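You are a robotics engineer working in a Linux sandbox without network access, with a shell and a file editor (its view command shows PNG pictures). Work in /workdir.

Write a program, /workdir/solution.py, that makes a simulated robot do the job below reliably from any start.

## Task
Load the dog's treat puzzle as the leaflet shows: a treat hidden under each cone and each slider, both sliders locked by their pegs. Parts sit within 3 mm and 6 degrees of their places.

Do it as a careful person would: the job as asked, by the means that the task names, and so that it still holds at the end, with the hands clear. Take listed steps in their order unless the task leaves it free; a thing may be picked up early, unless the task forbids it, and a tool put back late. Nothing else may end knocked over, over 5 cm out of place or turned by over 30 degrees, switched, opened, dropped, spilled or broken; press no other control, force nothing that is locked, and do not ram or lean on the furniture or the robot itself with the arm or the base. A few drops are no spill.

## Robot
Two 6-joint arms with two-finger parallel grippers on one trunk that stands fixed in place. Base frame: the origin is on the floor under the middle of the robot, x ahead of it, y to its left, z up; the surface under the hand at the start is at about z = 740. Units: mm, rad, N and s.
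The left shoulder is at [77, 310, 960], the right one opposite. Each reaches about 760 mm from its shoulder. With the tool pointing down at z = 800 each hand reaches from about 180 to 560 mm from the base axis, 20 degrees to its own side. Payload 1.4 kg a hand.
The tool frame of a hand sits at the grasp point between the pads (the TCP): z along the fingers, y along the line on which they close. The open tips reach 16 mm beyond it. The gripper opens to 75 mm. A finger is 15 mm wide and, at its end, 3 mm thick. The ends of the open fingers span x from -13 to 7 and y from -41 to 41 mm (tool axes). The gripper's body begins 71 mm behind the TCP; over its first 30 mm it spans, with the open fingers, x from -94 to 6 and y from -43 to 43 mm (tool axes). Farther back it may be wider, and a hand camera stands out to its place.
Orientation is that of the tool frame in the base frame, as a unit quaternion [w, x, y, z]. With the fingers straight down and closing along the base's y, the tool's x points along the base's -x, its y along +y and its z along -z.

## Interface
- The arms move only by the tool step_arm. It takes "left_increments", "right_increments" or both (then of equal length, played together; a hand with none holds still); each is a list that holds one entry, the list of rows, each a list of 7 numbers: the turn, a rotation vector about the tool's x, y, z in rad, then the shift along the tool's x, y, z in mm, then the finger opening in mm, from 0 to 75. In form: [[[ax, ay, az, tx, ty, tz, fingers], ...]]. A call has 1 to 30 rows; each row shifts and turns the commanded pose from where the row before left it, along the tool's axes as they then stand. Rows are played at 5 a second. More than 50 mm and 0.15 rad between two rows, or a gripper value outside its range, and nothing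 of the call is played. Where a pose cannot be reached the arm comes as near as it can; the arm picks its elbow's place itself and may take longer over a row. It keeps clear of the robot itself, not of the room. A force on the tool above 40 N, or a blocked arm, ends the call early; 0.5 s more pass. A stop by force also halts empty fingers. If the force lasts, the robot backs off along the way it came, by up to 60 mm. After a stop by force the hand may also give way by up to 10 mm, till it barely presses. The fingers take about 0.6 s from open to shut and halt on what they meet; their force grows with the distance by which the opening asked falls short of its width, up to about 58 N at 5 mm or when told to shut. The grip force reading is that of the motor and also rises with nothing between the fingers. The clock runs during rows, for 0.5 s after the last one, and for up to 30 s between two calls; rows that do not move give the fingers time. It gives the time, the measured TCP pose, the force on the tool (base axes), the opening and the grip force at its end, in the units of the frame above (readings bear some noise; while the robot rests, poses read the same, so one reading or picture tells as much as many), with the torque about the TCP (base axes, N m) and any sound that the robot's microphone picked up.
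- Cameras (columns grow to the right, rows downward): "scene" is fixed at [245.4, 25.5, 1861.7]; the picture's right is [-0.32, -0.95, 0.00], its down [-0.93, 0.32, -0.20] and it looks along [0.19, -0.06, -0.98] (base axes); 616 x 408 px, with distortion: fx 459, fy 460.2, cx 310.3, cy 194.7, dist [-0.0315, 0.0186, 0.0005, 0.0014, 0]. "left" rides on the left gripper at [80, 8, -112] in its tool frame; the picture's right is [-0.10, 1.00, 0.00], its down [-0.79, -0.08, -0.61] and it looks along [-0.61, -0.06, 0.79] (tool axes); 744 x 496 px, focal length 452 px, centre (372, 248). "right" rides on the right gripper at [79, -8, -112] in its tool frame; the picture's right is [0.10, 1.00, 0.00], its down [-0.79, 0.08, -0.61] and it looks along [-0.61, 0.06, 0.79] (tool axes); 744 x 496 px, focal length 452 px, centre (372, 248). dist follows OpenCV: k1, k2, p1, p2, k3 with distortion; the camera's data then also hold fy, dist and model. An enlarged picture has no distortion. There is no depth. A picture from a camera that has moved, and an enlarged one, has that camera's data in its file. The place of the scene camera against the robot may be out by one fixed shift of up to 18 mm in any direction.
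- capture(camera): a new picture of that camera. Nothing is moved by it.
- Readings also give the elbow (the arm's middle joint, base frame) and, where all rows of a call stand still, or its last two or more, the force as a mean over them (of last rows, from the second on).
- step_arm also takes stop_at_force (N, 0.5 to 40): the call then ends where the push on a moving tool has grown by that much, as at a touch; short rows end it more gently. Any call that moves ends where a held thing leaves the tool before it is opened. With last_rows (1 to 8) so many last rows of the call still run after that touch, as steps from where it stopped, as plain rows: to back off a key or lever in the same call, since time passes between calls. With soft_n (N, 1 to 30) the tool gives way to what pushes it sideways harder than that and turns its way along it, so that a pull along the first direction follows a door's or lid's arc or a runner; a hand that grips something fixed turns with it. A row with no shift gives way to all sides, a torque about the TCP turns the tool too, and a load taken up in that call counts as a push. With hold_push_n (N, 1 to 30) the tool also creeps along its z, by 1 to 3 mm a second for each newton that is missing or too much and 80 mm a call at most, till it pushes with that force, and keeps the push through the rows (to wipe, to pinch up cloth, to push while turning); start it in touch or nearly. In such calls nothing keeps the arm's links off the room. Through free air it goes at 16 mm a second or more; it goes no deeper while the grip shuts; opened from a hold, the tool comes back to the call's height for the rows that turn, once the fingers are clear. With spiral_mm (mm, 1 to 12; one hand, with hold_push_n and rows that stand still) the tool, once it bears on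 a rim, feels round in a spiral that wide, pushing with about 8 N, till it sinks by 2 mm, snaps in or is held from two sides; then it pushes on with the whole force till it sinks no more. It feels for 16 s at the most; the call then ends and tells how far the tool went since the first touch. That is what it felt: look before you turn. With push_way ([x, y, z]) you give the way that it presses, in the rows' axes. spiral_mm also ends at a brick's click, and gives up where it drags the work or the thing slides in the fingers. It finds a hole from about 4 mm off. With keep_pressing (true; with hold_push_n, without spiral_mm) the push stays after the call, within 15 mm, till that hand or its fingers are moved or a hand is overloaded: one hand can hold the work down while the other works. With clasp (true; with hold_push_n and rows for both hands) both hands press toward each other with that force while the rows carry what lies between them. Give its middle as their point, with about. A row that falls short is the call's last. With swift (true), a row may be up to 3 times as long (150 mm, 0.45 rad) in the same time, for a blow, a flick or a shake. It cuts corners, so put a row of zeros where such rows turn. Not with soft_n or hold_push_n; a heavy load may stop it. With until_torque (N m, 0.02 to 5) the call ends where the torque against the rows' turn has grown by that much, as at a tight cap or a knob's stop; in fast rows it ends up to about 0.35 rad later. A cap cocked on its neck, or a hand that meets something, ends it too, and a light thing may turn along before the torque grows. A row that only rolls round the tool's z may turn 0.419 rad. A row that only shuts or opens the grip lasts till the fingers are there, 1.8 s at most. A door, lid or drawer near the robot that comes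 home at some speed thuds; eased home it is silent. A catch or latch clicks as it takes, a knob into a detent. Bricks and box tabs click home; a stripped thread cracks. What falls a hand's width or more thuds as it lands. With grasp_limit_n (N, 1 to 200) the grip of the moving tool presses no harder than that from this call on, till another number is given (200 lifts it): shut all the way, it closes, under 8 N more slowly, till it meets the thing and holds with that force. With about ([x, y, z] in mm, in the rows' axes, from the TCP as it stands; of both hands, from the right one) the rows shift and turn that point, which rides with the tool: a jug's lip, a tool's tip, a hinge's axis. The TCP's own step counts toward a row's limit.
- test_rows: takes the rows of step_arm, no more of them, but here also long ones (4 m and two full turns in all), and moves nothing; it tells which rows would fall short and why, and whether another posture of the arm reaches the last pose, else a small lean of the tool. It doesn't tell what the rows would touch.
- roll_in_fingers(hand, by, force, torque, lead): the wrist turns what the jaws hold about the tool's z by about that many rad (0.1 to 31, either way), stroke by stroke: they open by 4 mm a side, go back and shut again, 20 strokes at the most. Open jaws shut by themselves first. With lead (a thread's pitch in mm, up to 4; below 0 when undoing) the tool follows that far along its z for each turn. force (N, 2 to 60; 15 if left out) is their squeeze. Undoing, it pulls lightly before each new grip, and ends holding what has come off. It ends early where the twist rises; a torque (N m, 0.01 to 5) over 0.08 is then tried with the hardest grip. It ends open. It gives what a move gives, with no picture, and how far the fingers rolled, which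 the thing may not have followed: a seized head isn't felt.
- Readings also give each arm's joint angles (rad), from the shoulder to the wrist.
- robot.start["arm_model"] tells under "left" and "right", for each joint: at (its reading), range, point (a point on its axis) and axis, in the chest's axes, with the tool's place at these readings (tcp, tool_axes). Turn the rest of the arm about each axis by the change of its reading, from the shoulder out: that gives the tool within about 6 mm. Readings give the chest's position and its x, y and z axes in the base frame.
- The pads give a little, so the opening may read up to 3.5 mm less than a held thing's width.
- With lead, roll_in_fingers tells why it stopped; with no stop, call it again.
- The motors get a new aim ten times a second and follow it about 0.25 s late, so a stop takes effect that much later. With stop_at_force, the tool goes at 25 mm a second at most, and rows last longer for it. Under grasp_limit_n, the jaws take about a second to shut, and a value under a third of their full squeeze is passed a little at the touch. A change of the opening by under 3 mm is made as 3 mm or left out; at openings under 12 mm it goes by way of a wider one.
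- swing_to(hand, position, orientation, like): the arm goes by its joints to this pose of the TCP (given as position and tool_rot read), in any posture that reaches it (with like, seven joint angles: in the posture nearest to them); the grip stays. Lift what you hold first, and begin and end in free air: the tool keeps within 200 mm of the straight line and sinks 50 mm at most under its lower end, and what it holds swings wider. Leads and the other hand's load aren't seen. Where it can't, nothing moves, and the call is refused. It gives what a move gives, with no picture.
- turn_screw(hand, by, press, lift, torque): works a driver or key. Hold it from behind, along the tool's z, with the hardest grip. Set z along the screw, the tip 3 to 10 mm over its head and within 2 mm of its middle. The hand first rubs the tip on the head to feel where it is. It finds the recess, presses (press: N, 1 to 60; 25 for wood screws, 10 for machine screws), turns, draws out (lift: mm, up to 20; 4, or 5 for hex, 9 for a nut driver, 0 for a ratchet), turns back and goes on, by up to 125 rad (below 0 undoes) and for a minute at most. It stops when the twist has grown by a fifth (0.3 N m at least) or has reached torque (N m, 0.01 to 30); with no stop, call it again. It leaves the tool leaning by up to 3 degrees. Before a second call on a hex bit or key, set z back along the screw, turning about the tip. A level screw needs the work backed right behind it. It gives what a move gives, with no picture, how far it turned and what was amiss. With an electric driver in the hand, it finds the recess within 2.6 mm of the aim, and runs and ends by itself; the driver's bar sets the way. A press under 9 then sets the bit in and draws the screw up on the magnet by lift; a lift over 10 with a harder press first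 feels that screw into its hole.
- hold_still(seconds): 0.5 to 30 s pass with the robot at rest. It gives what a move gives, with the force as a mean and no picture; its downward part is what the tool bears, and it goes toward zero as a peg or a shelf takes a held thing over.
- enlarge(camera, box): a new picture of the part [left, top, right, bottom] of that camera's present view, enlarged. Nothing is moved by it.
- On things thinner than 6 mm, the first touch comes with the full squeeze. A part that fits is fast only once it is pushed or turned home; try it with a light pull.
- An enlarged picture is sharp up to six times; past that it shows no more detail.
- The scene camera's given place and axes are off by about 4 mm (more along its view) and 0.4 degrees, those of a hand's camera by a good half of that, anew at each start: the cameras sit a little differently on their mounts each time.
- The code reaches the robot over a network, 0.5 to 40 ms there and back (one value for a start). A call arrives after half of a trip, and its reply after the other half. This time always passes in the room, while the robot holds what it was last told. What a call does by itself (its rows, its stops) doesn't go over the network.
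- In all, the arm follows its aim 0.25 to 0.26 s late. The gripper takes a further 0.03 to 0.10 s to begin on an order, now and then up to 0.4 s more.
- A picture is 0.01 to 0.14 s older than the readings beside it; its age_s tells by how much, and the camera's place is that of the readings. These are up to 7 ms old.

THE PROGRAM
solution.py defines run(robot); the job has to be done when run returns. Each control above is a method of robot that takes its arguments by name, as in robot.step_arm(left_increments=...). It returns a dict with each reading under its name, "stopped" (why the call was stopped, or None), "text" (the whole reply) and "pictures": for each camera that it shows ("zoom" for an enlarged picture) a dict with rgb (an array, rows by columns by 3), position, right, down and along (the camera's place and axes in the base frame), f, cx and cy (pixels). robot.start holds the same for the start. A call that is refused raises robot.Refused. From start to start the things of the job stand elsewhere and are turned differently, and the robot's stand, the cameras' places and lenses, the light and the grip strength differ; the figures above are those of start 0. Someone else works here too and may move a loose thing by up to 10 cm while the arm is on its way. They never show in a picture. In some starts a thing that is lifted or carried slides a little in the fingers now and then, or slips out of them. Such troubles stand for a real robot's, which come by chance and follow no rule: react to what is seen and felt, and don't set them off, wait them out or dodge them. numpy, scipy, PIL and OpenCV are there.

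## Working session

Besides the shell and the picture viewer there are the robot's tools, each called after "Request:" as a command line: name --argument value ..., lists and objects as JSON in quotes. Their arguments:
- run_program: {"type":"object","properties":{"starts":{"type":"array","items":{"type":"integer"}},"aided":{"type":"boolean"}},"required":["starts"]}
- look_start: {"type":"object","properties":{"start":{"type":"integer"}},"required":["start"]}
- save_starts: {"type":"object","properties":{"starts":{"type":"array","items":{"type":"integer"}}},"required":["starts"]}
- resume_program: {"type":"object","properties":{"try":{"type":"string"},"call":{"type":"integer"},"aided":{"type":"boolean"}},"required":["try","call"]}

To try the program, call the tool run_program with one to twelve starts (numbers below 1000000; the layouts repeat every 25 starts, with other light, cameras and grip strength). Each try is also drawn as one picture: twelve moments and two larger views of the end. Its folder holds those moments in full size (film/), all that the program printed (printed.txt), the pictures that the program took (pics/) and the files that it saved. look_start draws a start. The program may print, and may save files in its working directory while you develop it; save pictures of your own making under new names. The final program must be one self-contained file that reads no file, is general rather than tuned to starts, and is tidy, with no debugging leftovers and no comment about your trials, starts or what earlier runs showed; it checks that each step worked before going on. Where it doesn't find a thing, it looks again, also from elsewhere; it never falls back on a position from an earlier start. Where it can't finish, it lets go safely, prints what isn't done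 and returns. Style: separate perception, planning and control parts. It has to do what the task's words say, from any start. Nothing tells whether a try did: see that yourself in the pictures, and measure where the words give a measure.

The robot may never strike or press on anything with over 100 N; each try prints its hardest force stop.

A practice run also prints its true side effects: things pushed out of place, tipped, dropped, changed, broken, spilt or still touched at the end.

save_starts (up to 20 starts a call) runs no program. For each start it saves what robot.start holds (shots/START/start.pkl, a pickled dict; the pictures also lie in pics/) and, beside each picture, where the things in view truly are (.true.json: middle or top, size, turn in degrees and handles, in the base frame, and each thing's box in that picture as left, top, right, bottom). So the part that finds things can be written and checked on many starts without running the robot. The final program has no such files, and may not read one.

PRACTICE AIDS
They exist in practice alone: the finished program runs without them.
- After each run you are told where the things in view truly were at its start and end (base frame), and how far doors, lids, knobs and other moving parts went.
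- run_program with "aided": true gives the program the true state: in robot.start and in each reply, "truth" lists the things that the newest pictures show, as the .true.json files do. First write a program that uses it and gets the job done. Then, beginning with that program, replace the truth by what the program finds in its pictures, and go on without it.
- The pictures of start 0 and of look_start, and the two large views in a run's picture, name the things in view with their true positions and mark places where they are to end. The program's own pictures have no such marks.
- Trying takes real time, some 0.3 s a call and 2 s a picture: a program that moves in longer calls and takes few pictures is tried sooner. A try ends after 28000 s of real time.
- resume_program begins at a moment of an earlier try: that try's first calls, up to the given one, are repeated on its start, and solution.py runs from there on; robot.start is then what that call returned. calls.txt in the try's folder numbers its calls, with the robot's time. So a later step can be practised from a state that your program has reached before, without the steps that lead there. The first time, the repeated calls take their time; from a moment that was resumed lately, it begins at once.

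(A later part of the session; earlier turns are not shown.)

```bash
cd /workdir/dev; cat src/40_planning.py
```

```text
# ---------------------------------------------------------------- planning

TILTS = np.radians([*range(-35, 50, 5), *np.arange(50, 66, 1.5)])
AZIMUTHS = np.radians(np.arange(0, 360, 10))
ALL_TILTS = np.radians(np.arange(-85, 141, 5))
GRIP_POINT = np.array([-1.5, 0.0, 7.0])
PINCH_POINT = np.array([3.5, 0.0, 8.0])
EASY_ROOM = np.array([0.5, 0.5, 0.9, 0.6, 0.7, 0.6])
LAST_ROOM = np.array([0.02, 0.02, 0.24, 0.02, 0.02, 0.02])
FOLDED = np.array([0, -0.2, 2.05, 1.1, 0, 0])
RELEASE_SLACK = 10.0
TREAT_SLACK = 3.5
LOOK_BACK = 40.0
DETOUR_COST = 1.2
ELBOW_ROOM = 190.0
FAR_DOUBT = 12.0
AIMED_FIT = 2.2


class World:
    """What stands where: the loose things, and for each filled slot its part's pose on the board.

    `hidden` tells which of the table's `spots` the scene camera cannot see.
    """

    def __init__(self, table):
        self.table, self.platform, self.board, self.leaflet = table, np.eye(4), None, None
        self.loose, self.placed = [], {}
        self.hidden = np.zeros(len(self.spots), bool)

    @property
    def spots(self):
        return apply(self.table, grid(range(180, 830, 30), range(-540, 541, 30), [8]))

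    def vacant(self, shape):
        return [slot for slot in SLOTS if slot.shape is shape and slot not in self.placed]

    def missing(self, shape):
        return len(self.vacant(shape)) > sum(thing.shape is shape for thing in self.loose)

    def add(self, things):
        """Takes in those of these things that are not known yet."""
        self.loose += [thing for thing in things if all(length((thing.pose - other.pose)[:2, 3]) > 22
                                                        for other in self.parts() if other.shape is thing.shape)]

    def neighbours(self, thing):
        """The other loose parts near a thing, first those between it and the robot."""
        near = [other for other in self.loose if 0 < length(other.middle - thing.middle) < ELBOW_ROOM]
        return sorted(near, key=lambda other: length(other.middle - thing.middle + (70, 0, 0)))

    def well_under(self, thing):
        """The vacant well into which a loose treat has fallen, or None."""
        middle = apply(inverse(self.board), [thing.middle])[0]
        return next((slot for slot in self.vacant(TREAT) if thing.shape is TREAT
                     and length((middle - slot.home[:3, 3])[:2]) < 9), None)

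    def offset(self, slot):
        return (self.placed[slot] - slot.home)[:2, 3]

    def askew(self, shape):
        return [slot for slot in self.placed if slot.shape is shape and length(self.offset(slot)) > AIMED_FIT]

    def parts(self, without=None):
        """All parts but one loose thing or the part in one slot."""
        return [thing for thing in self.loose if thing is not without] + [
            Thing(slot.shape, self.board @ place) for slot, place in self.placed.items() if slot is not without]

    def mask_surroundings(self, view, margin):
        """Marks in a view the platform, the leaflet, and all that is beside the table."""
        pixels = np.stack(np.meshgrid(*map(np.arange, view.size)), -1)
        view.covered |= ~over_table(self.table, view.at_height(pixels, TABLE + 20))
        for solid, pose in ((PLATFORM, self.platform), (LEAFLET, self.leaflet)):
            if pose is not None:
                view.covered |= grown(view.silhouette(solid.pieces, pose), margin)

    def find_loose(self, view, shapes, margin):
        """The parts of these shapes that show in a view, other than those in their slots."""
        self.mask_surroundings(view, margin)
        view.board = self.board
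        for slot, place in self.placed.items():
            view.covered |= grown(view.silhouette(slot.shape.pieces, self.board @ place), margin)
        return [thing for shape in shapes for thing in find_things(view, shape)]

    def clearance(self, points, without=None, board=True):
        """For each set of points, the least distance from the things on and around the table."""
        solids = [(PLATFORM, self.platform), (RAILING, self.table), (LEAFLET, self.leaflet),
                  (BOARD.block, self.board if board else None)]
        solids += [(thing.shape, thing.pose) for thing in self.parts(without)]
        distance = np.full(points.shape[:-1], 60.0)
        for solid, pose in solids:
            if pose is not None:
                corners = apply(pose, np.vstack(solid.pieces))
                near = np.all((points > corners.min(0) - 60) & (points < corners.max(0) + 60), -1)
                distance[near] = np.minimum(distance[near], solid.distance(apply(inverse(pose), points[near])))
        return distance.min(-1)

    def bare(self, spots):
        return over_table(self.table, spots, 40) & (self.clearance(spots[:, None]) > 45) & (spots[:, 0] < 640)


@dataclass
class Transfer:
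    """One pick and place; the part goes into the slot, or with no slot onto the table at the spot.

    A part that is `drawn` is only pinched, and goes there in a straight line just over the table.
    """
    cost: float
    hand: str
    thing: Thing
    grip: np.ndarray
    width: float
    slot: Slot = None
    spot: np.ndarray = None
    drawn: bool = False


def cheapest(transfers):
    return min((way for way in transfers if np.isfinite(way.cost)), key=lambda way: way.cost, default=None)


def cheapest_grip(thing, grips, width, hand, costs, **target):
    index = np.unravel_index(costs.argmin(), costs.shape)
    return Transfer(costs[index], hand, thing, grips[index], width, **target)


def look_pose(tools):
    """From where the hand looks at a part before it moves in to grip it."""
    return raised(tools @ moved(0, 0, -LOOK_BACK), 12)


def pick_opening(thing, width):
    return min(width + (9 if thing.on_board else 20), WIDE_OPEN)


def grips_at(tip_height, tilts=TILTS):
    """Tool poses in a part's frame, by tilt and azimuth."""
    tilt = tilts[:, None]
    height = tip_height + 9 * np.cos(tilt) + np.where(tilt > 0, 7, -5) * np.sin(tilt)
    return moved(0, 0, height) @ pointing(AZIMUTHS, tilt) @ moved(*-GRIP_POINT)


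def all_grips(shape, width, tip_height):
    """Grips from any side; those in which the pads would not meet the part at this width are not numbers."""
    grips = grips_at(tip_height, ALL_TILTS)
    clear = shape.distance(apply(grips, finger_points(width + 1, range(0, 72, 4)))).min(-1) > 0
    meets = shape.distance(apply(grips, grid((-8, -4, 0, 4), [width / 2 - 1], (4, 8, 12)))).min(-1) < 0
    square = (shape is not SLIDER or width == shape.width) | (np.abs(np.sin(2 * AZIMUTHS)) < 0.1)
    return np.where((clear & meets & square)[..., None, None], grips, np.nan)


def spins(shape):
    """The turns about its own axis that leave a part looking the same."""
    return np.array([0, np.pi]) if shape is SLIDER else AZIMUTHS


def over_spins(shape, costs):
    """For each grip, the least cost over the turns that leave the part looking the same."""
    steps = np.rint(spins(shape) / AZIMUTHS[1]).astype(int)
    return np.min([np.roll(costs, step, -1) for step in steps], 0)


def finger_lift(tools, opening, gap=0.0):
    """How far above these poses, given in the board's frame, the fingers have to stay to leave this gap."""
    points = apply(tools, finger_points(opening, (0, 2, 4, 6, 8, 10, 12, 15, 19, 25, 35)))
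    return np.maximum((BOARD.surface(points, 1.2) + gap - points[..., 2]).max(-1), 0)


def drop_height(tools):
    """From how high over its place a treat has to be let go, given the tool poses that would put it there."""
    return finger_lift(tools, TREAT.width + TREAT_SLACK, 1.5)


def varied(tools, merit, count):
    """Poses of high merit that differ from each other, the best first."""
    chosen = []
    for _ in range(count):
        chosen.append(tools[merit.argmax()])
        apart = length(tools[:, :3, 3] - chosen[-1][:3, 3]) / 90, length(tools[:, :3, 1] - chosen[-1][:3, 1]) / 0.6
        merit = merit * (1 - 0.7 * np.exp(-np.hypot(*apart) ** 2))
    return chosen


class Planner:
    """Chooses parts, hands, grips and paths, and shuns the hands and tool poses listed in `mishaps`."""
    LEAST_ROOM, LEAST_DIP, MOST_ROLL = np.array([0.1, 0.1, 0.42, 0.14, 0.12, 0.06]), 0.3, 0.5

    def __init__(self, world, calibration):
        self.world, self.calibration = world, calibration
        self.mishaps = []

    def strain(self, hand, tools):
        """Grows as the joints near their limits or the elbow straightens; infinite beyond reach."""
        room = self.calibration.room(hand, self.calibration.read_joints(hand, tools))
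        cost = 4 * np.sum(np.maximum(1 - room / EASY_ROOM, 0) ** 2, -1)
        return np.where(np.all(room > self.LEAST_ROOM, -1), cost, np.inf)

    def effort(self, hand, tools, opening, without=None, at_board=False):
        """The cost of working at these tool poses: joint strain, tilt, and nearness to other things."""
        cost = self.strain(hand, tools) + 0.3 * self.strain(hand, raised(tools, 35))
        usable = np.isfinite(cost) & (tools[..., 2, 2] < -self.LEAST_DIP) & (np.abs(tools[..., 2, 1]) < self.MOST_ROLL)
        cost[~usable], tools = np.inf, tools[usable]
        body, tips = apply(tools, body_points(hand, opening)), apply(tools, tip_points(opening))
        room = np.min([self.world.clearance(body, without), body[..., 2].min(-1) - TABLE,
                       self.world.clearance(tips, without, board=not at_board)], 0)
        cost[usable] += np.where((room > 3) & (tips[..., 2].min(-1) > TABLE + 1.5),
                                 2 * np.maximum(1 - room / 20, 0) ** 2, np.inf)
        cost[usable] += 0.6 * (tool_tilt(tools) - 0.25) ** 2 + 8 * tools[:, 2, 1] ** 2
        for other, pose in self.mishaps:
            alike = (other == hand) * np.exp((np.sum(tools[:, :3, :3] * pose[:3, :3], (1, 2)) - 3) / 0.3)
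            cost[usable] += (0.1 + 0.6 * alike) * np.exp(-(length(tools[:, :2, 3] - pose[:2, 3]) / 70) ** 2)
        return cost

    def blindness(self, tools, point, without, board):
        """The cost of other things standing between the hand's camera and a point."""
        rays = ((tools @ CAMERA)[..., None, :3, 3] - point) * np.linspace(0.2, 1, 10)[:, None]
        return 3 * np.clip(1 - self.world.clearance(point + rays, without, board) / 20, 0, 1.5) ** 2

    def pick_costs(self, hand, thing, grips, width):
        tools, opening = thing.pose @ grips, pick_opening(thing, width)
        cost = np.maximum(self.effort(hand, tools, opening, thing, thing.on_board),
                          self.effort(hand, look_pose(tools), opening, thing) - 1)
        usable = np.isfinite(cost)
        cost[usable] += np.maximum(*(self.blindness(poses, apply(thing.pose, [8 * UP])[0], thing, not thing.on_board)
                                     for poses in (look_pose(tools[usable]), tools[usable])))
        if thing.on_board:
            cost[usable] += np.where(finger_lift(inverse(self.world.board) @ tools[usable], opening) > 0, np.inf, 0)
        return cost

    def slot_costs(self, hand, slot, grips):
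        """The cost of putting a part into a slot with these grips.

        A flat view of the board counts against them, and so does a hold in which a slider would tip on the rim.
        """
        board, opening = self.world.board, slot.shape.width + RELEASE_SLACK
        flat_view = 12 * np.maximum(tool_tilt(grips) - 0.52, 0) ** 2
        if slot.shape is TREAT:
            lift = drop_height(slot.home @ grips)
            tools = board @ raised(slot.home @ grips, lift)
            return flat_view + 0.25 * np.maximum(lift - 9.6, 0) + self.effort(hand, tools, opening, None, True)
        places = (slot.entry, slot.home) if slot.shape is SLIDER else (slot.home,)
        cost = np.max([self.effort(hand, board @ place @ grips, opening, None, True) for place in places], 0)
        cost += 0.8 * (slot.shape is SLIDER) * grips[..., 0, 1] ** 2
        rim = apply(board, [(*slot.entry[:2, 3], slot.rim)])[0]
        return (cost + flat_view + 0.3 * self.blindness(board @ slot.entry @ grips, rim, None, False)
                + np.where(finger_lift(slot.home @ grips, opening) > 0, np.inf, 0))

    def free_spots(self, count, without=None):
        """Places on the table with room around them, the best first."""
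        spots = grid(np.arange(270, 520, 30), np.arange(-330, 200, 30), [TABLE + 5])
        room = np.minimum(self.world.clearance(spots[:, None] + circle(45, 0, 8), without), 45)
        reach = np.max([length(spots[:, :2] - shoulder(hand)[:2]) for hand in SIDE], 0)
        merit, chosen = np.where(room > 8, room - np.maximum(reach - 420, 0) / 4, -np.inf), []
        while len(chosen) < count and np.isfinite(merit.max()):
            chosen.append(spots[merit.argmax()])
            merit[length(spots - chosen[-1]) < 80] = -np.inf
        return [on_table(x, y, 0) for x, y, _ in chosen]

    def next_transfer(self, shape):
        """The first move of the cheapest way to bring loose parts of this shape into their slots."""
        loose = [thing for thing in self.world.loose if thing.shape is shape]
        slots, grips, spots = self.world.vacant(shape), grips_at(shape.tip_height), self.free_spots(3)
        picks = {thing: {hand: self.pick_costs(hand, thing, grips, shape.width) for hand in SIDE}
                 for thing in loose if thing.upright and not thing.on_board}
        things = [thing for thing in picks if np.isfinite(list(picks[thing].values())).any()]
        if not things:
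            return self.last_resort(shape, loose)
        ends = {(hand, slot): over_spins(shape, self.slot_costs(hand, slot, grips)) for hand in SIDE for slot in slots}
        stops = [{hand: self.pick_costs(hand, Thing(shape, spot), grips, shape.width) for hand in SIDE}
                 for spot in spots]
        options = {}
        for thing, slot in itertools.product(things, slots):
            transfer = partial(cheapest_grip, thing, grips, shape.width)
            ways = [transfer(hand, picks[thing][hand] + ends[hand, slot], slot=slot) for hand in SIDE]
            for (spot, stop), step in itertools.product(zip(spots, stops), range(18 if shape is SLIDER else 1)):
                stop = {hand: np.roll(costs, -step, -1) for hand, costs in stop.items()}
                onward = DETOUR_COST + min((stop[hand] + ends[hand, slot]).min() for hand in SIDE)
                ways += [transfer(hand, picks[thing][hand] + over_spins(shape, stop[hand]) + onward,
                                  spot=spot @ turned(Z, AZIMUTHS[step])) for hand in SIDE]
            options[thing, slot] = min(ways, key=lambda way: way.cost)
        costs = np.array([[min(options[thing, slot].cost, 100) for slot in slots] for thing in things])
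        best = cheapest(options[things[i], slots[j]] for i, j in zip(*linear_sum_assignment(costs)))
        if best is None:
            raise Setback(f"the place of a {shape.name} is out of reach")
        return best

    def last_resort(self, shape, things):
        """For parts that no usual grip gets at: a transfer that retrieves one, draws it in or moves a neighbour."""
< truncated lines 288-320 >
...skewed = grips @ turned(Z, skew) @ moved(0, 0, -11 * abs(skew))
        room = shape.distance(apply(skewed, finger_points(pick_opening(thing, width), range(0, 72, 4)))).min(-1)
        picks = {hand: self.pick_costs(hand, thing, skewed, width) + np.where(room > 1, width != shape.width, np.inf)
                 for hand in SIDE}
        if not np.isfinite(list(picks.values())).any():
            return
        transfer, leans = partial(cheapest_grip, thing, skewed, width), np.abs(ALL_TILTS[:, None] - ALL_TILTS)
        for spot in spots:
            uprights = {hand: self.effort(hand, spot @ grips, width + RELEASE_SLACK, thing) for hand in SIDE}
            stand = {hand: np.min(costs.min(1) + np.where(leans < shape.safe_lean, 4 * leans ** 2, np.inf), 1)[:, None]
                     for hand, costs in uprights.items()}
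            yield from (transfer(hand, picks[hand] + stand[hand], spot=spot) for hand in SIDE)
            for lying in [] if thing.upright else spot @ shape.toppled(shape.fallen, 8):
                there = {hand: self.pick_costs(hand, Thing(shape, lying), grips, width) for hand in SIDE}
                onward = 2 * DETOUR_COST + min((there[hand] + stand[hand]).min() for hand in SIDE)
                for hand in SIDE:
                    yield transfer(hand, picks[hand] + over_spins(shape, there[hand]) + onward, spot=lying)

    def landing(self, hand, held, opening, spot):
        """The cost and the tool pose of letting a held part go so that it comes to rest at the spot."""
        shape, upright = held.shape, lean(spot) < 0.1
        turns = AZIMUTHS if upright else spins(shape)
        leans = np.array([-1.08, 1.08]) if by_faces(held.pose) else np.linspace(-1, 1, 11) * shape.safe_lean * upright
        tools = (spot @ turned(Z, turns) @ inverse(held.pose))[:, None] @ turned(X if by_faces(held.pose) else Y, leans)
        tools = shape.grounded(tools @ held.pose, TABLE) @ inverse(held.pose)
        costs = self.effort(hand, tools, opening) + 4 * leans ** 2
        costs += (shape is SLIDER) * 3 * np.abs(np.sin(turns))[:, None]
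        return costs.min(), tools[np.unravel_index(costs.argmin(), costs.shape)]

    def doubtful(self, thing):
        """Whether a thing needs a close look before it is reached for."""
        troubled = any(length(pose[:2, 3] - thing.middle[:2]) < 70 for _, pose in self.mishaps)
        return not thing.upright or thing.on_board or troubled

    def stroking(self, slot):
        """A hand, and its pose about the point of touch, for stroking a treat across its well, best not forwards."""
        touches = pointing(AZIMUTHS, np.radians([[17], [24], [31], [38], [45]])) @ moved(-5.5, 0, -TIP)
        tools, astray = moved(*slot.home[:3, 3] + TREAT.height * UP) @ touches, unit(self.world.offset(slot))
        lift = np.maximum(*(finger_lift(moved(*astray * mm, 0) @ tools, 0, 1.2) for mm in (9, -4)))
        forwards = np.maximum(0.2 - unit(touches[..., :2, 2]) @ astray, 0)
        efforts = np.array([self.effort(hand, self.world.board @ tools, 0, slot, True) for hand in SIDE])
        return self._best_hand(efforts + 0.4 * lift + 1.2 * forwards ** 2, touches, slot)

    def sliding(self, slot):
        """A hand and a grip for sliding home a slider that is already in its channel."""
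        grips, places = grips_at(SLIDER.tip_height), (self.world.placed[slot], slot.home)
        tools = [self.world.board @ moved(*place[:3, 3]) @ grips for place in places]
        costs = np.max([[self.effort(hand, tool, SLIDER.width + 14, slot, True) for hand in SIDE] for tool in tools], 0)
        return self._best_hand(costs, grips, slot)

    @staticmethod
    def _best_hand(costs, tools, slot):
        hand, *index = np.unravel_index(costs.argmin(), costs.shape)
        if not np.isfinite(costs.min()):
            raise Setback(f"the {slot.name} is out of reach")
        return list(SIDE)[hand], tools[tuple(index)]

    def best_spin(self, costs, shape):
        if not np.isfinite(costs.min()):
            raise Setback(f"the {shape.name} cannot be put there as it is held")
        return turned(Z, spins(shape)[costs.argmin()])

    def folded(self, hand, swings):
        """Tool poses with the arm drawn in and the hand well above the table, swung so far to the arm's own side."""
        return self.calibration.true_pose(hand, FOLDED + np.outer(SIDE[hand] * np.radians(swings), np.eye(6)[0]))

    def route(self, hand, start, goals, points):
        """Joint readings on a clear way to the first goal that has one, if need be with the arm drawn in."""
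        for goal in goals:
            path = self.arch(hand, start, goal, points)
            if path is not None:
                return path
        hubs = self.folded(hand, range(-45, 76, 15))
        for goal in goals[:3]:
            for hub in hubs[np.argsort(sum(length((hubs - end)[:, :2, 3]) for end in (start, goal)))]:
                legs = self.arch(hand, start, hub, points), self.arch(hand, hub, goal, points)
                if all(leg is not None for leg in legs):
                    return np.vstack(legs)
        raise Setback(f"there is no clear way for the {hand} hand")

    def arch(self, hand, start, goal, points):
        """Joint readings from one tool pose up, across and down to another, clear of everything; or None."""
        to_joints = partial(self.calibration.read_joints, hand)
        ends = np.minimum(self.calibration.room(hand, to_joints(np.array([start, goal]))).min(0), EASY_ROOM)
        widest, path = -np.inf, None
        for lift, swing in itertools.product((0, 20, 40, 65, 95, 130), (False, True)):
            height = min(start[2, 3], goal[2, 3]) + lift
            tops = [raised(pose, max(height - pose[2, 3], 0)) for pose in (start, goal)]
            across = np.linspace(*to_joints(np.array(tops)), 30) if swing else to_joints(straight(*tops, 30))
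            room = self.calibration.room(hand, across)
            poses = self.calibration.true_pose(hand, across)
            reach = length(poses[:, :2, 3] - shoulder(hand)[:2])
            if (np.all(room > np.minimum(EASY_ROOM / 2, ends) - 0.1 * np.maximum(ends, 0.1))
                    and reach.min() > min(reach[0], reach[-1], 260) - 15):
                gaps = self.world.clearance(apply(poses, points))
                if gaps.min() > max(widest + 2, min(4, *gaps[[0, -1]] - 1) if lift > 60 else 4):
                    widest = gaps.min()
                    path = np.vstack([to_joints(straight(start, tops[0])), across, to_joints(straight(tops[1], goal))])
                if widest > 18:
                    break
        return path

    def onward(self, hand, held, opening):
        """The best slot, or else spot on the table, for a part in the fingers that comes free at this opening."""
        shape, grips = held.shape, turned(Z, spins(held.shape)) @ inverse(held.pose)
        slots = self.world.vacant(shape) if opening < shape.width + RELEASE_SLACK + 5 else []
        transfer = partial(Transfer, hand=hand, thing=held, grip=None, width=None)
        ways = [transfer(self.slot_costs(hand, slot, grips).min(), slot=slot) for slot in slots]
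        ways += [transfer(DETOUR_COST + 1 + self.landing(hand, held, opening, spot)[0], spot=spot)
                 for spot in self.free_spots(8)]
        best = cheapest(ways)
        if best is None:
            raise Setback(f"the {shape.name} cannot be put anywhere as it is held")
        return best

    def out_of_the_way(self, hand, tools, eye):
        """Those of these tool poses that are safe, first the ones in which the arm hides least from the eye."""
        _, elbow, wrist, _ = link_poses(hand, self.calibration.true_joints(hand, tools))
        body = apply(tools, body_points(hand, WIDE_OPEN))
        forearm = np.linspace(elbow[:, :3, 3], wrist[:, :3, 3], 12, axis=1)
        points = np.concatenate([forearm, body[:, ::3]], 1)
        shadows = eye + (points - eye) * ((TABLE - eye[2]) / (points[..., 2:] - eye[2]))
        hiding = 1.0 * over_table(self.world.table, shadows, 30)
        if self.world.board is not None:
            hiding += 3 * (length(shadows - self.world.board[:3, 3]) < 230)
        costs = hiding.mean(1) + 0.1 * self.strain(hand, tools) + np.where(self.world.clearance(body) > 30, 0, np.inf)
        return tools[np.argsort(costs)][:np.isfinite(costs).sum()]

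    def parking_poses(self, hand, eye, aside):
        """Poses with the arm drawn in; with `aside`, those that leave room for the other arm come first."""
        groups = (range(45, 91, 15), [30], [15], [0]) if aside else (range(0, 91, 15),)
        return np.concatenate([self.out_of_the_way(hand, self.folded(hand, swings), eye) for swings in groups])

    def waiting_poses(self, hand, tool, eye):
        """Poses low over bare table, for a hand that holds a part and keeps it leaning as it does."""
        x, y, yaw = grid(range(280, 470, 60), SIDE[hand] * np.arange(140, 500, 60), AZIMUTHS[::3]).T
        tools = moved(x, y, TABLE + 95) @ turned(Z, yaw) @ moved(*-tool[:3, 3]) @ tool
        below = np.column_stack([x, y, np.full(len(x), TABLE)])
        lowered = np.hstack([apply(raised(tools, -drop), body_points(hand, WIDE_OPEN)) for drop in (40, 80)])
        usable = (over_table(self.world.table, below, 110) & (self.world.clearance(below[:, None]) > 35)
                  & (self.world.clearance(lowered) > 25) & np.isfinite(self.strain(hand, raised(tools, -80))))
        return self.out_of_the_way(hand, tools[usable], eye)

    def lookouts(self, hand):
        """Tool poses well above the table that the hand reaches easily, and where its camera then is."""
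        swing, reach, height, yaw, tilt = grid(np.arange(-1.2, 1.3, 0.24), range(260, 560, 58), (125, 160),
                                               (-0.5, 0, 0.5), np.arange(0, 1.1, 0.25)).T
        tools = moved(*shoulder(hand)[:2], TABLE) @ turned(Z, swing) @ moved(reach, 0, height) @ pointing(yaw, tilt)
        tools = tools[(tools[:, 0, 3] > 280) & (np.abs(tools[:, 1, 3] + 90) < 430)]
        tools = tools[(self.effort(hand, tools, WIDE_OPEN) < 1.0) & (self.strain(hand, tools) < 0.3)]
        return tools, (tools @ CAMERA)[:, :3, 3]

    def plain_views(self, hand):
        """Tool poses in which the hand's camera sees the open fingertips against the bare table."""
        tools, eyes = self.lookouts(hand)
        rays = apply(tools, grid((-2, 13), (-46, -30, 30, 46), [TIP])) - eyes[:, None]
        behind = np.hstack([eyes[:, None] + rays * (TABLE + z - eyes[:, None, 2:]) / rays[..., 2:] for z in (5, 30)])
        merit = np.minimum(self.world.clearance(behind), 40) * over_table(self.world.table, behind, 90).all(1)
        return varied(tools, merit * (1 - self.effort(hand, tools, WIDE_OPEN) / 4), 8)

    def board_views(self, hand, board):
        """Tool poses from which the hand's camera sees much of a board at this pose."""
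        tools, eyes = self.lookouts(hand)
        share = in_sight(apply(inverse(tools), apply(board, BOARD.points[::8]))).mean(1)
        rays = eyes - apply(board, [BOARD.TOP * UP])
        return varied(tools, share * unit(rays)[:, 2] / np.maximum(length(rays), 300), 6)

    def close_look(self, thing):
        """A hand and a tool pose from which its camera has a near, steep and free view of a thing."""
        options = []
        for hand in SIDE:
            tools, eyes = self.lookouts(hand)
            shown = in_sight(apply(inverse(tools), thing.middle + circle(45, 0, 8))).mean(1)
            hindered = self.blindness(tools, thing.middle, thing, not thing.on_board)
            hindered += self.effort(hand, tools, WIDE_OPEN)
            merit = shown ** 3 * unit(eyes - thing.middle)[:, 2] / length(eyes - thing.middle) / (1 + hindered)
            options.append((merit.max(), hand, tools[merit.argmax()]))
        return max(options, key=lambda option: option[0])[1:]

    def search_views(self, count):
        """Hands and tool poses that look over the table between them, first where the scene camera cannot."""
        options, seen, spots = [], [], self.world.spots
        for hand in SIDE:
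            tools, eyes = self.lookouts(hand)
            options += [(hand, tool) for tool in tools]
            seen.append(in_sight(apply(inverse(tools), spots)) & (unit(eyes[:, None] - spots)[..., 2] > 0.6))
        seen = np.vstack(seen)
        worth = np.where(self.world.hidden, 5.0, 1.0) * (self.world.clearance(spots[:, None]) > 5)
        for _ in range(count):
            best = np.argmax(seen @ worth)
            worth[seen[best]] /= 8
            yield options[best]



class FarPlanner(Planner):
    """Plans beyond the usual reach, with the hand nearly level and rolled so that its camera clears the table."""
    LEAST_ROOM, LEAST_DIP, MOST_ROLL = LAST_ROOM, 0.1, 0.8

    @staticmethod
    def pinches(hand, shape):
        """Slantwise grips on a part's top, as flat as they can be with a finger's width left under the camera."""
        turn, tilt, roll = grid(AZIMUTHS, np.radians(np.arange(55, 84)), (-np.pi / 4, np.pi / 4)).T
        grips = moved(0, 0, shape.height - 11) @ pointing(turn, tilt) @ turned(Z, roll) @ moved(*-PINCH_POINT)
        gaps = apply(grips, body_points(hand, shape.width))[..., 2].min(-1)
        return grips[(gaps > 10) & (gaps < 13)]

    def drawing_in(self, thing):
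        """A transfer that pinches a standing part and draws it to a nearer spot; or None.

        The part is given the benefit of FAR_DOUBT, since only the hand's camera will tell how far out it stands.
        """
        if thing.on_board or not thing.upright:
            return None
        hand = "left" if thing.middle[1] > 0 else "right"
        inward = unit((shoulder(hand) - thing.middle) * (1, 1, 0)) @ thing.pose[:3, :3]
        grips = self.pinches(hand, thing.shape)
        picks = self.pick_costs(hand, thing, moved(*FAR_DOUBT * inward) @ grips, thing.shape.width)
        usable = np.isfinite(picks)
        return cheapest(self._drawings(hand, thing, inward, grips[usable], picks[usable])) if usable.any() else None

    def _drawings(self, hand, thing, inward, grips, picks):
        shape, opening = thing.shape, pick_opening(thing, thing.shape.width)
        for turn, distance in grid(np.linspace(-0.6, 0.6, 5), (50, 80, 110)):
            shifts = np.outer(np.linspace(1.5 * FAR_DOUBT, distance, 8), apply(turned(Z, turn), [inward]))
            places = thing.pose @ moved(*shifts.T)
            if self.world.clearance(apply(places, shape.corners), thing).min() > 0:
                tools = places[:, None] @ grips
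                way = self.effort(hand, np.concatenate([tools, look_pose(tools[-1:])]), opening, thing)
                later = self.pick_costs(hand, Thing(shape, places[-1]), grips_at(shape.tip_height), shape.width)
                costs = picks + way.max(0) + min(later.min(), 10)
                yield cheapest_grip(thing, grips, shape.width, hand, costs, spot=places[-1], drawn=True)
```

```bash
cd /workdir/dev; cat src/32_scene.py src/35_calibration.py; cat build.py; cat trc.py; cat res.py
```

```text
# ---------------------------------------------------------------- perception: finding things

def over_table(table, points, margin=0.0):
    x, y = points[..., 0], points[..., 1] - table[1, 3]
    return (x > TABLE_NEAR + margin) & (x < TABLE_FAR - margin) & (np.abs(y) < TABLE_HALF_WIDTH - margin)


def find_table(view, near, doubt):
    """Pose of the table's middle line, from the steps in colour at its side edges; a railing may hide the near one.

    Bare table on or beyond a supposed edge counts against it.
    """
    middles, score, bare = near + np.arange(-doubt, doubt, 4.0), 0, (view.saturation < 0.13) & ~view.covered
    for side in (1, -1):
        inner, outer, *beyond = (view.pixels(apply(on_table(0, middles, 0), grid(
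            range(170, 880, 10), [side * (TABLE_HALF_WIDTH + margin)], [0]))) for margin in (-9, 9, 40, 70, 100))
        step = sum(np.abs(view.lookup(channel, inner, np.nan) - view.lookup(channel, outer, np.nan))
                   for channel in (view.light, view.saturation))
        shown = view.lookup(bare, inner, False) & ~view.lookup(view.covered, outer, True)
        edge = np.nansum((np.minimum(step, 0.4) - 0.1) * shown, 1)
        score += np.where(side * (view.eye[1] - middles) < TABLE_HALF_WIDTH, edge, np.minimum(edge, 0))
        score -= 0.1 * np.mean([view.lookup(bare, pixels, False).sum(1) for pixels in beyond], 0)
    return on_table(0, middles[score.argmax()], 0)


def mosaic(tiles):
    """Joins enlarged pictures of one camera into a single picture."""
    focal = max(tile["f"] for tile in tiles)
    spans = np.array([(np.array([(0, 0), tile["rgb"].shape[1::-1]]) - (tile["cx"], tile["cy"])) * focal / tile["f"]
                      for tile in tiles])
    low, high = spans[:, 0].min(0), spans[:, 1].max(0)
    canvas = np.zeros((*np.ceil(high - low).astype(int)[::-1], 3), np.uint8)
    for tile, span in zip(tiles, spans):
        scale = focal / tile["f"]
        shift = span[0] - low + (scale - 1) / 2
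        cv2.warpAffine(tile["rgb"], np.array([[scale, 0, shift[0]], [0, scale, shift[1]]]), canvas.shape[1::-1],
                       canvas, cv2.INTER_LINEAR, cv2.BORDER_TRANSPARENT)
    return dict(tiles[0], rgb=canvas, f=focal, cx=-low[0], cy=-low[1])


def find_leaflet(view):
    """Pose of the middle of the leaflet's front edge, from the coloured marks printed on it."""
    x, y, yaw = grid(np.arange(540, 860, 5), np.arange(-400, 250, 5), np.radians(np.arange(-21, 22, 3))).T
    poses = on_table(x, y, yaw)
    hits = sum(view.lookup(view.colour[name], view.pixels(apply(
        poses @ turned(Y, LEAFLET_LEAN), [(0, *mark) for mark in marks])), False).sum(1)
        for name, marks in LEAFLET_MARKS.items())
    best = hits == hits.max()
    return on_table(*(np.median(values[best]) for values in (x, y, yaw))) if hits.max() >= 9 else None


def best_silhouette(view, pieces, blob, rests):
    """Of these resting poses, the one that covers a blob best when slid over it, and the share of it that is hit."""
    rows, columns = np.nonzero(blob)
    centre, middle = np.array([columns.mean(), rows.mean()]), np.vstack(pieces).mean(0, keepdims=True)
    window = copy.copy(view)
    corners = apply(rests[0], np.vstack(pieces))
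    spot = view.at_height(centre, corners[:, 2].mean())
    half = int(1.3 * length(corners - corners.mean(0)).max() * view.focal / max(view.local(spot)[2], 80)) + 2
    window.centre, window.size = view.centre - centre + half, np.array([2 * half + 1] * 2)
    low, high = np.array([columns.min(), rows.min()]), np.array([columns.max(), rows.max()])
    worth = np.pad(np.where(blob, 1, np.where(view.covered, 0, -1)).astype(np.float32), half)
    worth = worth[low[1]:high[1] + 2 * half + 1, low[0]:high[0] + 2 * half + 1]
    results = []
    for rest in rests:
        anchor = apply(rest, middle)[0]
        template = window.silhouette(pieces, moved(*view.at_height(centre, anchor[2]) - anchor) @ rest)
        _, score, _, place = cv2.minMaxLoc(cv2.matchTemplate(worth, template.astype(np.float32), cv2.TM_CCORR))
        score *= 1 if lean(rest) < 0.1 else 0.9
        results.append((score, moved(*view.at_height(low + place, anchor[2]) - anchor) @ rest))
    pose = max(results, key=lambda result: result[0])[1]
    outline = view.silhouette(pieces, pose)
    return pose, (outline & blob).sum() / max((outline & ~view.covered).sum(), 0.5 * outline.sum(), 1)


def board_guesses(view):
    """Rough poses of the board, from the largest patches of wood in the uncovered part of a view."""
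    lenient = copy.copy(view)
    lenient.covered = off_board(view)
    rests = on_table(0, 0, np.radians(np.arange(0, 180, 3)))
    stiffness = stiffness_of([1e-4, 1e-4, 0.4, 60, 60, 1e-3])
    for blob in sorted(blobs(opened(view.colour["wood"] & ~view.covered, 2), 3000), key=np.sum)[-2:]:
        pose, share = best_silhouette(lenient, BOARD.block.pieces, blob, rests)
        if share > 0.35:
            match = partial(match_outline, shape=BOARD.block, mask=blob)
            outlined = fit_edges(lenient, pose, match, (36, 28, 20, 12, 8, 5), stiffness).pose
            yield from (start @ turned(Z, flip) for start in (pose, outlined) for flip in (0, np.pi))


def find_board(view, known):
    """The board's fit anywhere in a view, or None; once a pose is known, so is the height."""
    doubt = [0.005, 0.005, 0.1, 15, 15, 12 if known is None else 0.1]
    starts = [*board_guesses(view), *([] if known is None else [known])]
    fits = [fit_board(view, start, doubt) for start in starts]
    best = max(fits, key=lambda fit: fit.matched * fit.share, default=None)
    return best if best and best.matched * best.share > 80 and best.share > 0.45 else None


def standing_poses(shape):
    return turned(Z, np.radians(np.arange(0, 180, 6)) if shape is SLIDER else [0.0])


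def leaning_poses(shape):
    leans = turned(Y, np.radians(np.arange(15, 121, 15)))[:, None] @ standing_poses(shape)[::8]
    return shape.toppled(leans.reshape(-1, 4, 4), 18)


def settled(view, shape, pose):
    """The pose moved along the line of sight until the part rests on the board or on the table."""
    ray = Thing(shape, pose).middle - view.eye
    poses = moved(*np.outer(np.arange(-40, 40, 0.5), ray / -ray[2]).T) @ pose
    points = apply(inverse(view.board) @ poses, np.vstack([shape.corners, shape.corners * (0.5, 0.5, 1)]))
    return poses[max(np.argmax(np.any(BOARD.surface(points, -1.5) > points[..., 2], 1)) - 1, 0)]


def locate(view, shape, blob):
    """The pose of the part that shows as this blob, on the table or else on the board, and how well it covers it."""
    lenient = copy.copy(view)
    others = np.any([view.colour[other.name] for other in SHAPES if other is not shape], 0)
    lenient.covered = view.covered | (view.silhouette(BOARD.block.pieces, view.board) | opened(others, 2)) & ~blob
    rests = np.concatenate([standing_poses(shape), shape.toppled(shape.fallen, 36)])
    pose, share = best_silhouette(lenient, shape.pieces, blob, raised(rests, TABLE))
    if coverage(view, shape, pose, shown=False) < 0.6:
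        return pose, share
    rests = np.concatenate([standing_poses(shape), leaning_poses(shape)])
    pose, share = best_silhouette(view, shape.pieces, blob, raised(rests, TABLE + BOARD.SEAT))
    return settled(view, shape, pose), share


def find_things(view, shape):
    """All parts of a shape that show in the uncovered part of a view."""
    things = []
    bare = (view.saturation < 0.2) & (view.light > np.percentile(view.light, 90) - 0.9)
    queue = blobs(part_mask(view, shape), 40)
    while queue:
        blob = queue.pop()
        spot = view.at_height(np.argwhere(blob).mean(0)[::-1], TABLE + shape.height / 2)
        size = 2 * shape.radius * shape.height * (view.focal / view.local(spot)[2]) ** 2
        if not 0.3 * size < blob.sum() < 8 * size:
            continue
        pose, share = locate(view, shape, blob)
        outline = grown(view.silhouette(shape.pieces, pose), 2)
        ring = grown(outline, 4) & ~outline & ~view.covered
        if share > 0.62 and ring.any() and (bare | view.colour["wood"])[ring].mean() > 0.4:
            things.append(Thing(shape, pose))
            queue += blobs(blob & ~outline, 40)
    return things


def find_in_slot(view, slot):
    """The pose on the board of the part that sits in a slot, or None if there is none."""
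    places = straight(slot.home, slot.entry, 19 if slot.shape is SLIDER else 1)
    shares = [coverage(view, slot.shape, view.board @ place) for place in places]
    if max(shares) < 0.25:
        return None
    fit = fit_seated(view, slot, places[np.argmax(shares)])
    place = inverse(view.board) @ fit.pose
    seated = slot.shape in (TREAT, SLIDER) or length((place - slot.home)[:2, 3]) < 2
    return place if seated and fit.share > max(0.68, 1.25 - coverage(view, slot.shape, fit.pose)) else None


class SceneCamera:
    """The fixed camera, whose frame (set to the table's height) serves as the world frame."""

    def __init__(self, robot):
        self.robot, self.picture = robot, robot.start["pictures"]["scene"]
        self.pose = camera_pose(self.picture)
        white = table_white(self.picture, self.pose, partial(over_table, on_table(0, TABLE_MIDDLE, 0), margin=130))
        self.white = np.ones(3) if white is None else white

    def first_view(self):
        return View(self.picture, self.pose, self.white)

    def look(self, points):
        """A view that holds these points, put together from four enlarged pictures."""
        lens = Lens(self.picture, self.pose)
        corners = np.clip(lens.pixels(points), 0, lens.size)
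        middle, span = (corners.min(0) + corners.max(0)) / 2, np.ptp(corners, axis=0)
        size = lens.size * max(np.max(span / lens.size) * 0.55, 1 / 6)
        spread = grid((-1, 1), (-1, 1)) * np.maximum(span - size, 0) / 2
        origins = np.clip(middle - size / 2 + spread, 0, lens.size - size)
        tiles = [self.robot.enlarge(camera="scene", box=[int(value) for value in (*origin, *(origin + size))])
                 for origin in np.unique(origins, axis=0)]
        return View(mosaic([tile["pictures"]["zoom"] for tile in tiles]), self.pose, self.white)


# ---------------------------------------------------------------- perception: where the hands truly are

class Calibration:
    """Maps joint readings to true tool poses in the scene camera's frame, learnt from what the hand cameras see.

    Each arm has six joint offsets, a shift of its tool and a shift of its base; a last shift is shared by both.
    The offsets are taken to leave the tool's position unchanged in the middle of the arm's range.
    """
    ARM_DOUBT = np.concatenate([np.radians([0.6, 0.8, 1.0, 3.0, 2.2, 2.6]), [1.5, 1.5, 2.5], [2.5] * 3])
    DOUBT = np.concatenate([ARM_DOUBT, ARM_DOUBT, [9.0, 9.0, 2.0]])
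    MIDDLE = {hand: joint_angles(hand, moved(400, 280 * side, 860) @ pointing(0, 0)) for hand, side in SIDE.items()}

    def __init__(self):
        self.errors = np.zeros(len(self.DOUBT))
        self.sightings = {hand: [] for hand in SIDE}

    def _parts(self, hand, errors=None):
        """The shift of an arm's base, its joint offsets and the shift of its tool."""
        errors = self.errors if errors is None else errors
        offsets, tool, base = np.split(errors[:12] if hand == "left" else errors[12:24], [6, 9])
        middle = self.MIDDLE[hand]
        base = base + errors[24:] - (tool_pose(hand, middle + offsets) - tool_pose(hand, middle))[:3, 3]
        return moved(*base), offsets, moved(*tool)

    @property
    def robot_pose(self):
        return moved(*self.errors[24:])

    def true_pose(self, hand, q, errors=None):
        base, offsets, tool = self._parts(hand, errors)
        return base @ tool_pose(hand, q + offsets) @ tool

    def true_joints(self, hand, pose):
        base, _, tool = self._parts(hand)
        return joint_angles(hand, inverse(base) @ pose @ inverse(tool))

    def read_joints(self, hand, pose):
        """The joint readings at which the tool truly has this pose."""
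        return self.true_joints(hand, pose) - self._parts(hand)[1]

    def room(self, hand, q):
        """How far the joints are from their limits at these readings, whether the readings are right or not."""
        offsets = self._parts(hand)[1]
        return np.minimum(q + np.minimum(offsets, 0) - JOINT_LOW, JOINT_HIGH - q - np.maximum(offsets, 0))

    def forget(self, hand):
        self.sightings[hand] = []

    def learn(self, hand, q, seen, known, doubt):
        """Takes in points, as the hand saw them under the present mapping and as the scene camera knows them."""
        in_tool = apply(inverse(self.true_pose(hand, q)), seen)
        self.sightings[hand] += [np.concatenate([q, a, b, doubt]) for a, b in zip(in_tool, known)]
        tables = {name: np.array(rows) for name, rows in self.sightings.items() if rows}

        def misfit(scaled):
            gaps = [(apply(self.true_pose(name, rows[:, :6], scaled * self.DOUBT), rows[:, None, 6:9])[:, 0]
                     - rows[:, 9:12]) / rows[:, 12:] for name, rows in tables.items()]
            gaps = np.vstack(gaps).ravel()
            return np.concatenate([gaps / (1 + (gaps / 3) ** 2) ** 0.25, scaled])

        self.errors = least_squares(misfit, self.errors / self.DOUBT, max_nfev=15).x * self.DOUBT


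import glob,sys
src=''.join(open(f).read() for f in sorted(glob.glob('/workdir/dev/src/[0-9]*.py'))).rstrip()+'\n'
open('/workdir/dev/sol.py','w').write(src)
if len(sys.argv)>1:
    if sys.argv[1]=='final': open('/workdir/solution.py','w').write(src)
    else: open('/workdir/solution.py','w').write("import sys\nsys.path.insert(0,'/workdir/dev')\n"+open('/workdir/dev/'+sys.argv[1]+'.py').read())
"""debug monkeypatches"""
from dbg import *
import sol,time,os
LOG=open('log.txt','w',buffering=1);N=[0];TR=[None];REC={}
D=np.array([57.3,57.3,57.3,1,1,1])
def log(*a): print(f'[{N[0]}]',*a,file=LOG)
class Proxy:
    verbose=0
    def __init__(s,r): s.r=r;s.start=r.start;s.Refused=r.Refused
    def __getattr__(s,name):
        f=getattr(s.r,name)
        def g(**k):
            r=f(**k);N[0]+=1
            if 'truth' in r: TR[0]=r['truth']
            if name=='step_arm':
                h='left' if 'left_increments' in k else 'right';rows=k[h+'_increments'][0]
                o={a:b for a,b in k.items() if 'incr' not in a}
                s.last=f"  step {h[0]} n={len(rows)} t={r['time_s']:.0f} {o or ''} F={np.array(r[h+'_contact_force'])} w={r[h+'_width']} g={r[h+'_grasp_force']}"+(f" STOP {r['stopped']}" if r['stopped'] else '')
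                extra=[l for l in r['text'].split('\n') if not l.startswith(('left','right','time_s','chest'))]
                extra+=[l for l in r['text'].split('\n') if 'out of reach' in l]
                if extra: log('  TEXT',' / '.join(extra)[:400])
                if getattr(s,'verbose',0): log(r['text'],[k for k in r])
            return r
        return g
def wrap(obj,name,after=None,before=None):
    f=getattr(obj,name)
    def g(*a,**k):
        if before: before(*a,**k)
        r=f(*a,**k)
        if after: after(r,*a,**k)
        return r
    setattr(obj,name,g)
os.makedirs('d',exist_ok=True)
def sv(name,im): cv2.imwrite(f'd/{N[0]:04d}_{name}.jpg',im,[1,88])
def rec(kind,view,**k):
    pickle.dump(dict(kind=kind,n=N[0],pic=view.pic,pose=view.pose,white=view.white,covered=np.packbits(view.covered),board=view.board,**k),open(f'd/{N[0]:04d}_{kind}.pkl','wb'))
def a_view(r,self,picture,pose,white): self.pic={k:picture[k] for k in ('f','cx','cy')};self.pic['png']=cv2.imencode('.png',picture['rgb'])[1];self.white=white
wrap(View,'__init__',a_view)
wrap(Arm,'play',lambda r,s,*a,**k:log(s.robot.last,'lag',(s.reading-s.command)[:3,3],'q',np.degrees(s.joints).round()))
def a_part(f,view,shape,guess,doubt,*a,**k):
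    if QUIET[0]: return
    log(f' fit {shape.name} {f.matched}/{f.expected}',change_between(guess,f.pose)*D,'at',f.pose[:3,3]);sv(shape.name,label(draw_part(view,shape,f.pose),str(N[0])));rec('part',view,shape=shape.name,guess=guess,doubt=doubt,fit=f.pose)
wrap(sol,'fit_part',a_part)
def a_board(f,view,guess,doubt,*a,**k):
    if view.eye[2]>1200: return
    log(f' fit board {f.matched}/{f.expected}',change_between(guess,f.pose)*D);sv('board',label(draw_board(view,f.pose),str(N[0])));rec('board',view,guess=guess,doubt=doubt,fit=f.pose)
wrap(sol,'fit_board',a_board)
QUIET=[0]
def a_slide(r,v,sh,g,*a):
    if not QUIET[0]: log(' slide',(r.pose-g)[:3,3],round(r.share,2));sv('look',draw_part(v,sh,r.pose));rec('look',v,shape=sh.name,guess=g)
wrap(sol,'slide_onto',a_slide)
def a_search(f,view,shape,guesses,doubt):
    QUIET[0]=0;g=guesses[len(guesses)//2];log(f' SEARCH {shape.name} {f.matched}/{f.expected}',change_between(g,f.pose)*D);sv('search',label(draw_part(view,shape,f.pose),str(N[0])));rec('search',view,shape=shape.name,guesses=guesses,doubt=doubt,fit=f.pose)
wrap(sol,'search_part',a_search,lambda *a:QUIET.__setitem__(0,1))
wrap(sol,'refind_board',lambda f,view,guess:(log(f' refind board {f.matched}/{f.expected}',change_between(guess,f.pose)*D),sv('board',label(draw_board(view,f.pose),str(N[0]))),rec('refind',view,guess=guess,fit=f.pose)))
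wrap(sol,'fingertip_shift',lambda r,v,tool,o:(log(' tips',r),sv('tips',bgr(v)),rec('tips',v,tool=tool,opening=o)))
def tilt(g): return int(round(np.degrees(np.arctan2(-g[2,0],-g[2,2]))))
wrap(Planner,'next_transfer',lambda t,s,*a,**k:log('TRANSFER',t and (t.hand,t.thing.shape.name,t.thing.pose[:3,3],'tilt',tilt(t.grip),t.slot and t.slot.name,round(t.cost,2))))
wrap(Planner,'retrieval',lambda t,s,*a,**k:log('NO RETRIEVAL') if t is None else log('RIGHTING',t.hand,'width',t.width,t.thing.shape.name,t.thing.middle,'lean',np.degrees(lean(t.thing.pose)).round(),'grip tilt',tilt(t.grip),'world tilt',tilt(t.thing.pose@t.grip),'to',t.spot[:3,3],'lean',np.degrees(lean(t.spot)).round(),round(t.cost,2)))
wrap(Handler,'examine',lambda r,s,t,p:log('EXAMINED',s.hand,t.shape.name,t.middle,'axis',t.pose[:3,2],t in s.world.loose))
def a_held(r,s,*a,**k):
    if s.held is None: return
    h=s.held.pose;p=s.arm.pose@h;o=''
    if s.board is not None: b=inverse(s.board)@p;o=f'on board {b[:3,3]} axis {b[:2,2]*57.3} yaw {np.degrees(heading(b)):.1f}'
    log('  held',h[:3,3],'ax',h[:3,2],o)
wrap(Handler,'check_held',a_held)
def truth_on_board():
    T=TR[0] or [];b=[t for t in T if 'board' in t['name']]
    if not b: return
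    B=on_table(*b[0]['centre'][:2],np.radians(b[0]['yaw']));o=[]
    for t in T:
        p=apply(inverse(B),[t['centre']])[0]
        if t is not b[0] and abs(p[0])<170 and abs(p[1])<110: o.append(f"{t['name'].split()[-1]} {p.round(1)} t{t['tilt']}")
    log('  TRUTH board',b[0]['centre'],b[0]['yaw'],'; '.join(o))
def a_survey(r,s,*a,**k):
    w=s.world;log('SURVEY board',w.board[:2,3],np.degrees(heading(w.board)).round(1),[(t.shape.name[0]+('' if t.upright else f'/{np.degrees(lean(t.pose)):.0f}')+'B'*int(t.on_board),*t.middle[:2].round().astype(int).tolist()) for t in w.loose],'placed',' '.join(f'{x.shape.name[0]}{w.offset(x).round(1)}' for x in w.placed));truth_on_board()
wrap(Job,'survey',a_survey)
def odd():
    o=[(t['name'].split()[-1],t['centre'],t['tilt']) for t in TR[0] or [] if t.get('tilt',0)>8]
    if o: log('  TILTED',o)
wrap(Job,'survey',lambda *a:odd())
wrap(SceneCamera,'look',lambda v,s,p:(sv('scene',bgr(v)),rec('scene',v)))
wrap(Handler,'look_around',lambda r,s,p:log('LOOK_AROUND',s.hand,p[:3,3],[(t.shape.name[0],*t.pose[:3,3].round().astype(int).tolist()) for t in s.world.loose]))
for n in ('pick','place','set_down','release','align','insert','slide','centre_treat','reach_slider','let_go','seat'): wrap(Handler,n,before=lambda s,*a,n=n,**k:log(n.upper()))
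_init=Setback.__init__
def _sb(s,*a): log('SETBACK',*a);_init(s,*a)
Setback.__init__=_sb
def ready(job,hands):
    for h in hands:
        for k in range(3):
            job.park();job.survey()
            try: job.calibrate(h);break
            except Setback: pass

wrap(Arm,'stir',before=lambda s,r:log('STIR',r))

JOB=[None]
wrap(Job,'__init__',lambda r,s,*a:JOB.__setitem__(0,s))
class Pk(pickle.Pickler):
    def persistent_id(s,o):
        if isinstance(o,Proxy): return ('robot',0)
        if isinstance(o,Slot): return ('slot',o.name)
        if isinstance(o,Shape): return ('shape',o.name)
        if isinstance(o,np.ndarray) and o.ndim==3 and o.dtype==np.uint8: return ('img',o.shape)
def snap(tag,*extra):
    os.makedirs('state',exist_ok=True);Pk(open(f'state/{N[0]:04d}_{tag}.pkl','wb')).dump((JOB[0],extra))
def restore(robot,path):
    class U(pickle.Unpickler):
        def persistent_load(s,p): return robot if p[0]=='robot' else np.zeros(p[1],np.uint8) if p[0]=='img' else SH[p[1]] if p[0]=='shape' else [x for x in SLOTS if x.name==p[1]][0]
    job,extra=U(open(path,'rb')).load();job.world.platform=job.calibration.robot_pose;JOB[0]=job;N[0]=int(os.path.basename(path)[:4]);return job,extra
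wrap(Job,'step',before=lambda s:snap('step'))
wrap(Handler,'place',before=lambda s,slot:snap('place',s,slot),after=lambda r,s,slot:snap('placed',s,slot))

def a_seat(f,view,slot,place):
    shape=slot.shape
    b=inverse(view.board)@f.pose;cov=coverage(view,shape,f.pose);who='scene' if view.eye[2]>1200 else 'hand'
    log(f' seated {who} {shape.name} {f.matched}/{f.expected} score {f.score:.0f} cov {cov:.2f}',b[:3,3],np.degrees(heading(b)).round(1));
    if who=='hand': sv('seat'+who,label(draw_part(view,shape,f.pose,draw_board(view,view.board)),str(N[0])));rec('seat'+who,view,shape=shape.name,slot=slot.name,place=place,fit=f.pose)
wrap(sol,'fit_seated',a_seat)
wrap(Planner,'stroking',lambda r,s,slot:log('STROKING',slot.name,r[0],tilt(r[1]),np.degrees(bearing(r[1])).round()))
wrap(Planner,'sliding',lambda r,s,slot:log('SLIDING',slot.name,r[0],tilt(r[1]),np.degrees(bearing(r[1])).round()))
wrap(sol,'fit_tipped',lambda f,view,slot:(log(f' tipped {f.matched}/{f.expected}',apply(inverse(view.board)@f.pose,[(0,0,6)]),f.pose[:3,2]),sv('tipped',label(draw_part(view,TREAT,f.pose),str(N[0])))))
wrap(Handler,'drag',before=lambda s,c,g:log('DRAG',g))
def a_track(r,s):
    if s.arm.opening==0 and not s.held: log('  tip',(inverse(s.board)@s.arm.pose@moved(5.5,0,TIP))[:3,3])
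wrap(Handler,'track_board',a_track)
import sys,os
os.system('python3 /workdir/dev/build.py')
run,n=sys.argv[1:3]
open('/workdir/solution.py','w').write(f'''import sys
sys.path.insert(0,'/workdir/dev')
from trc import *
def run(robot):
    job,_=restore(Proxy(robot),'/workdir/runs/{run}/state/{int(n):04d}_step.pkl')
    job.setbacks=[]
    {sys.argv[3] if len(sys.argv)>3 else 'pass'}
    job.do()
''')
```

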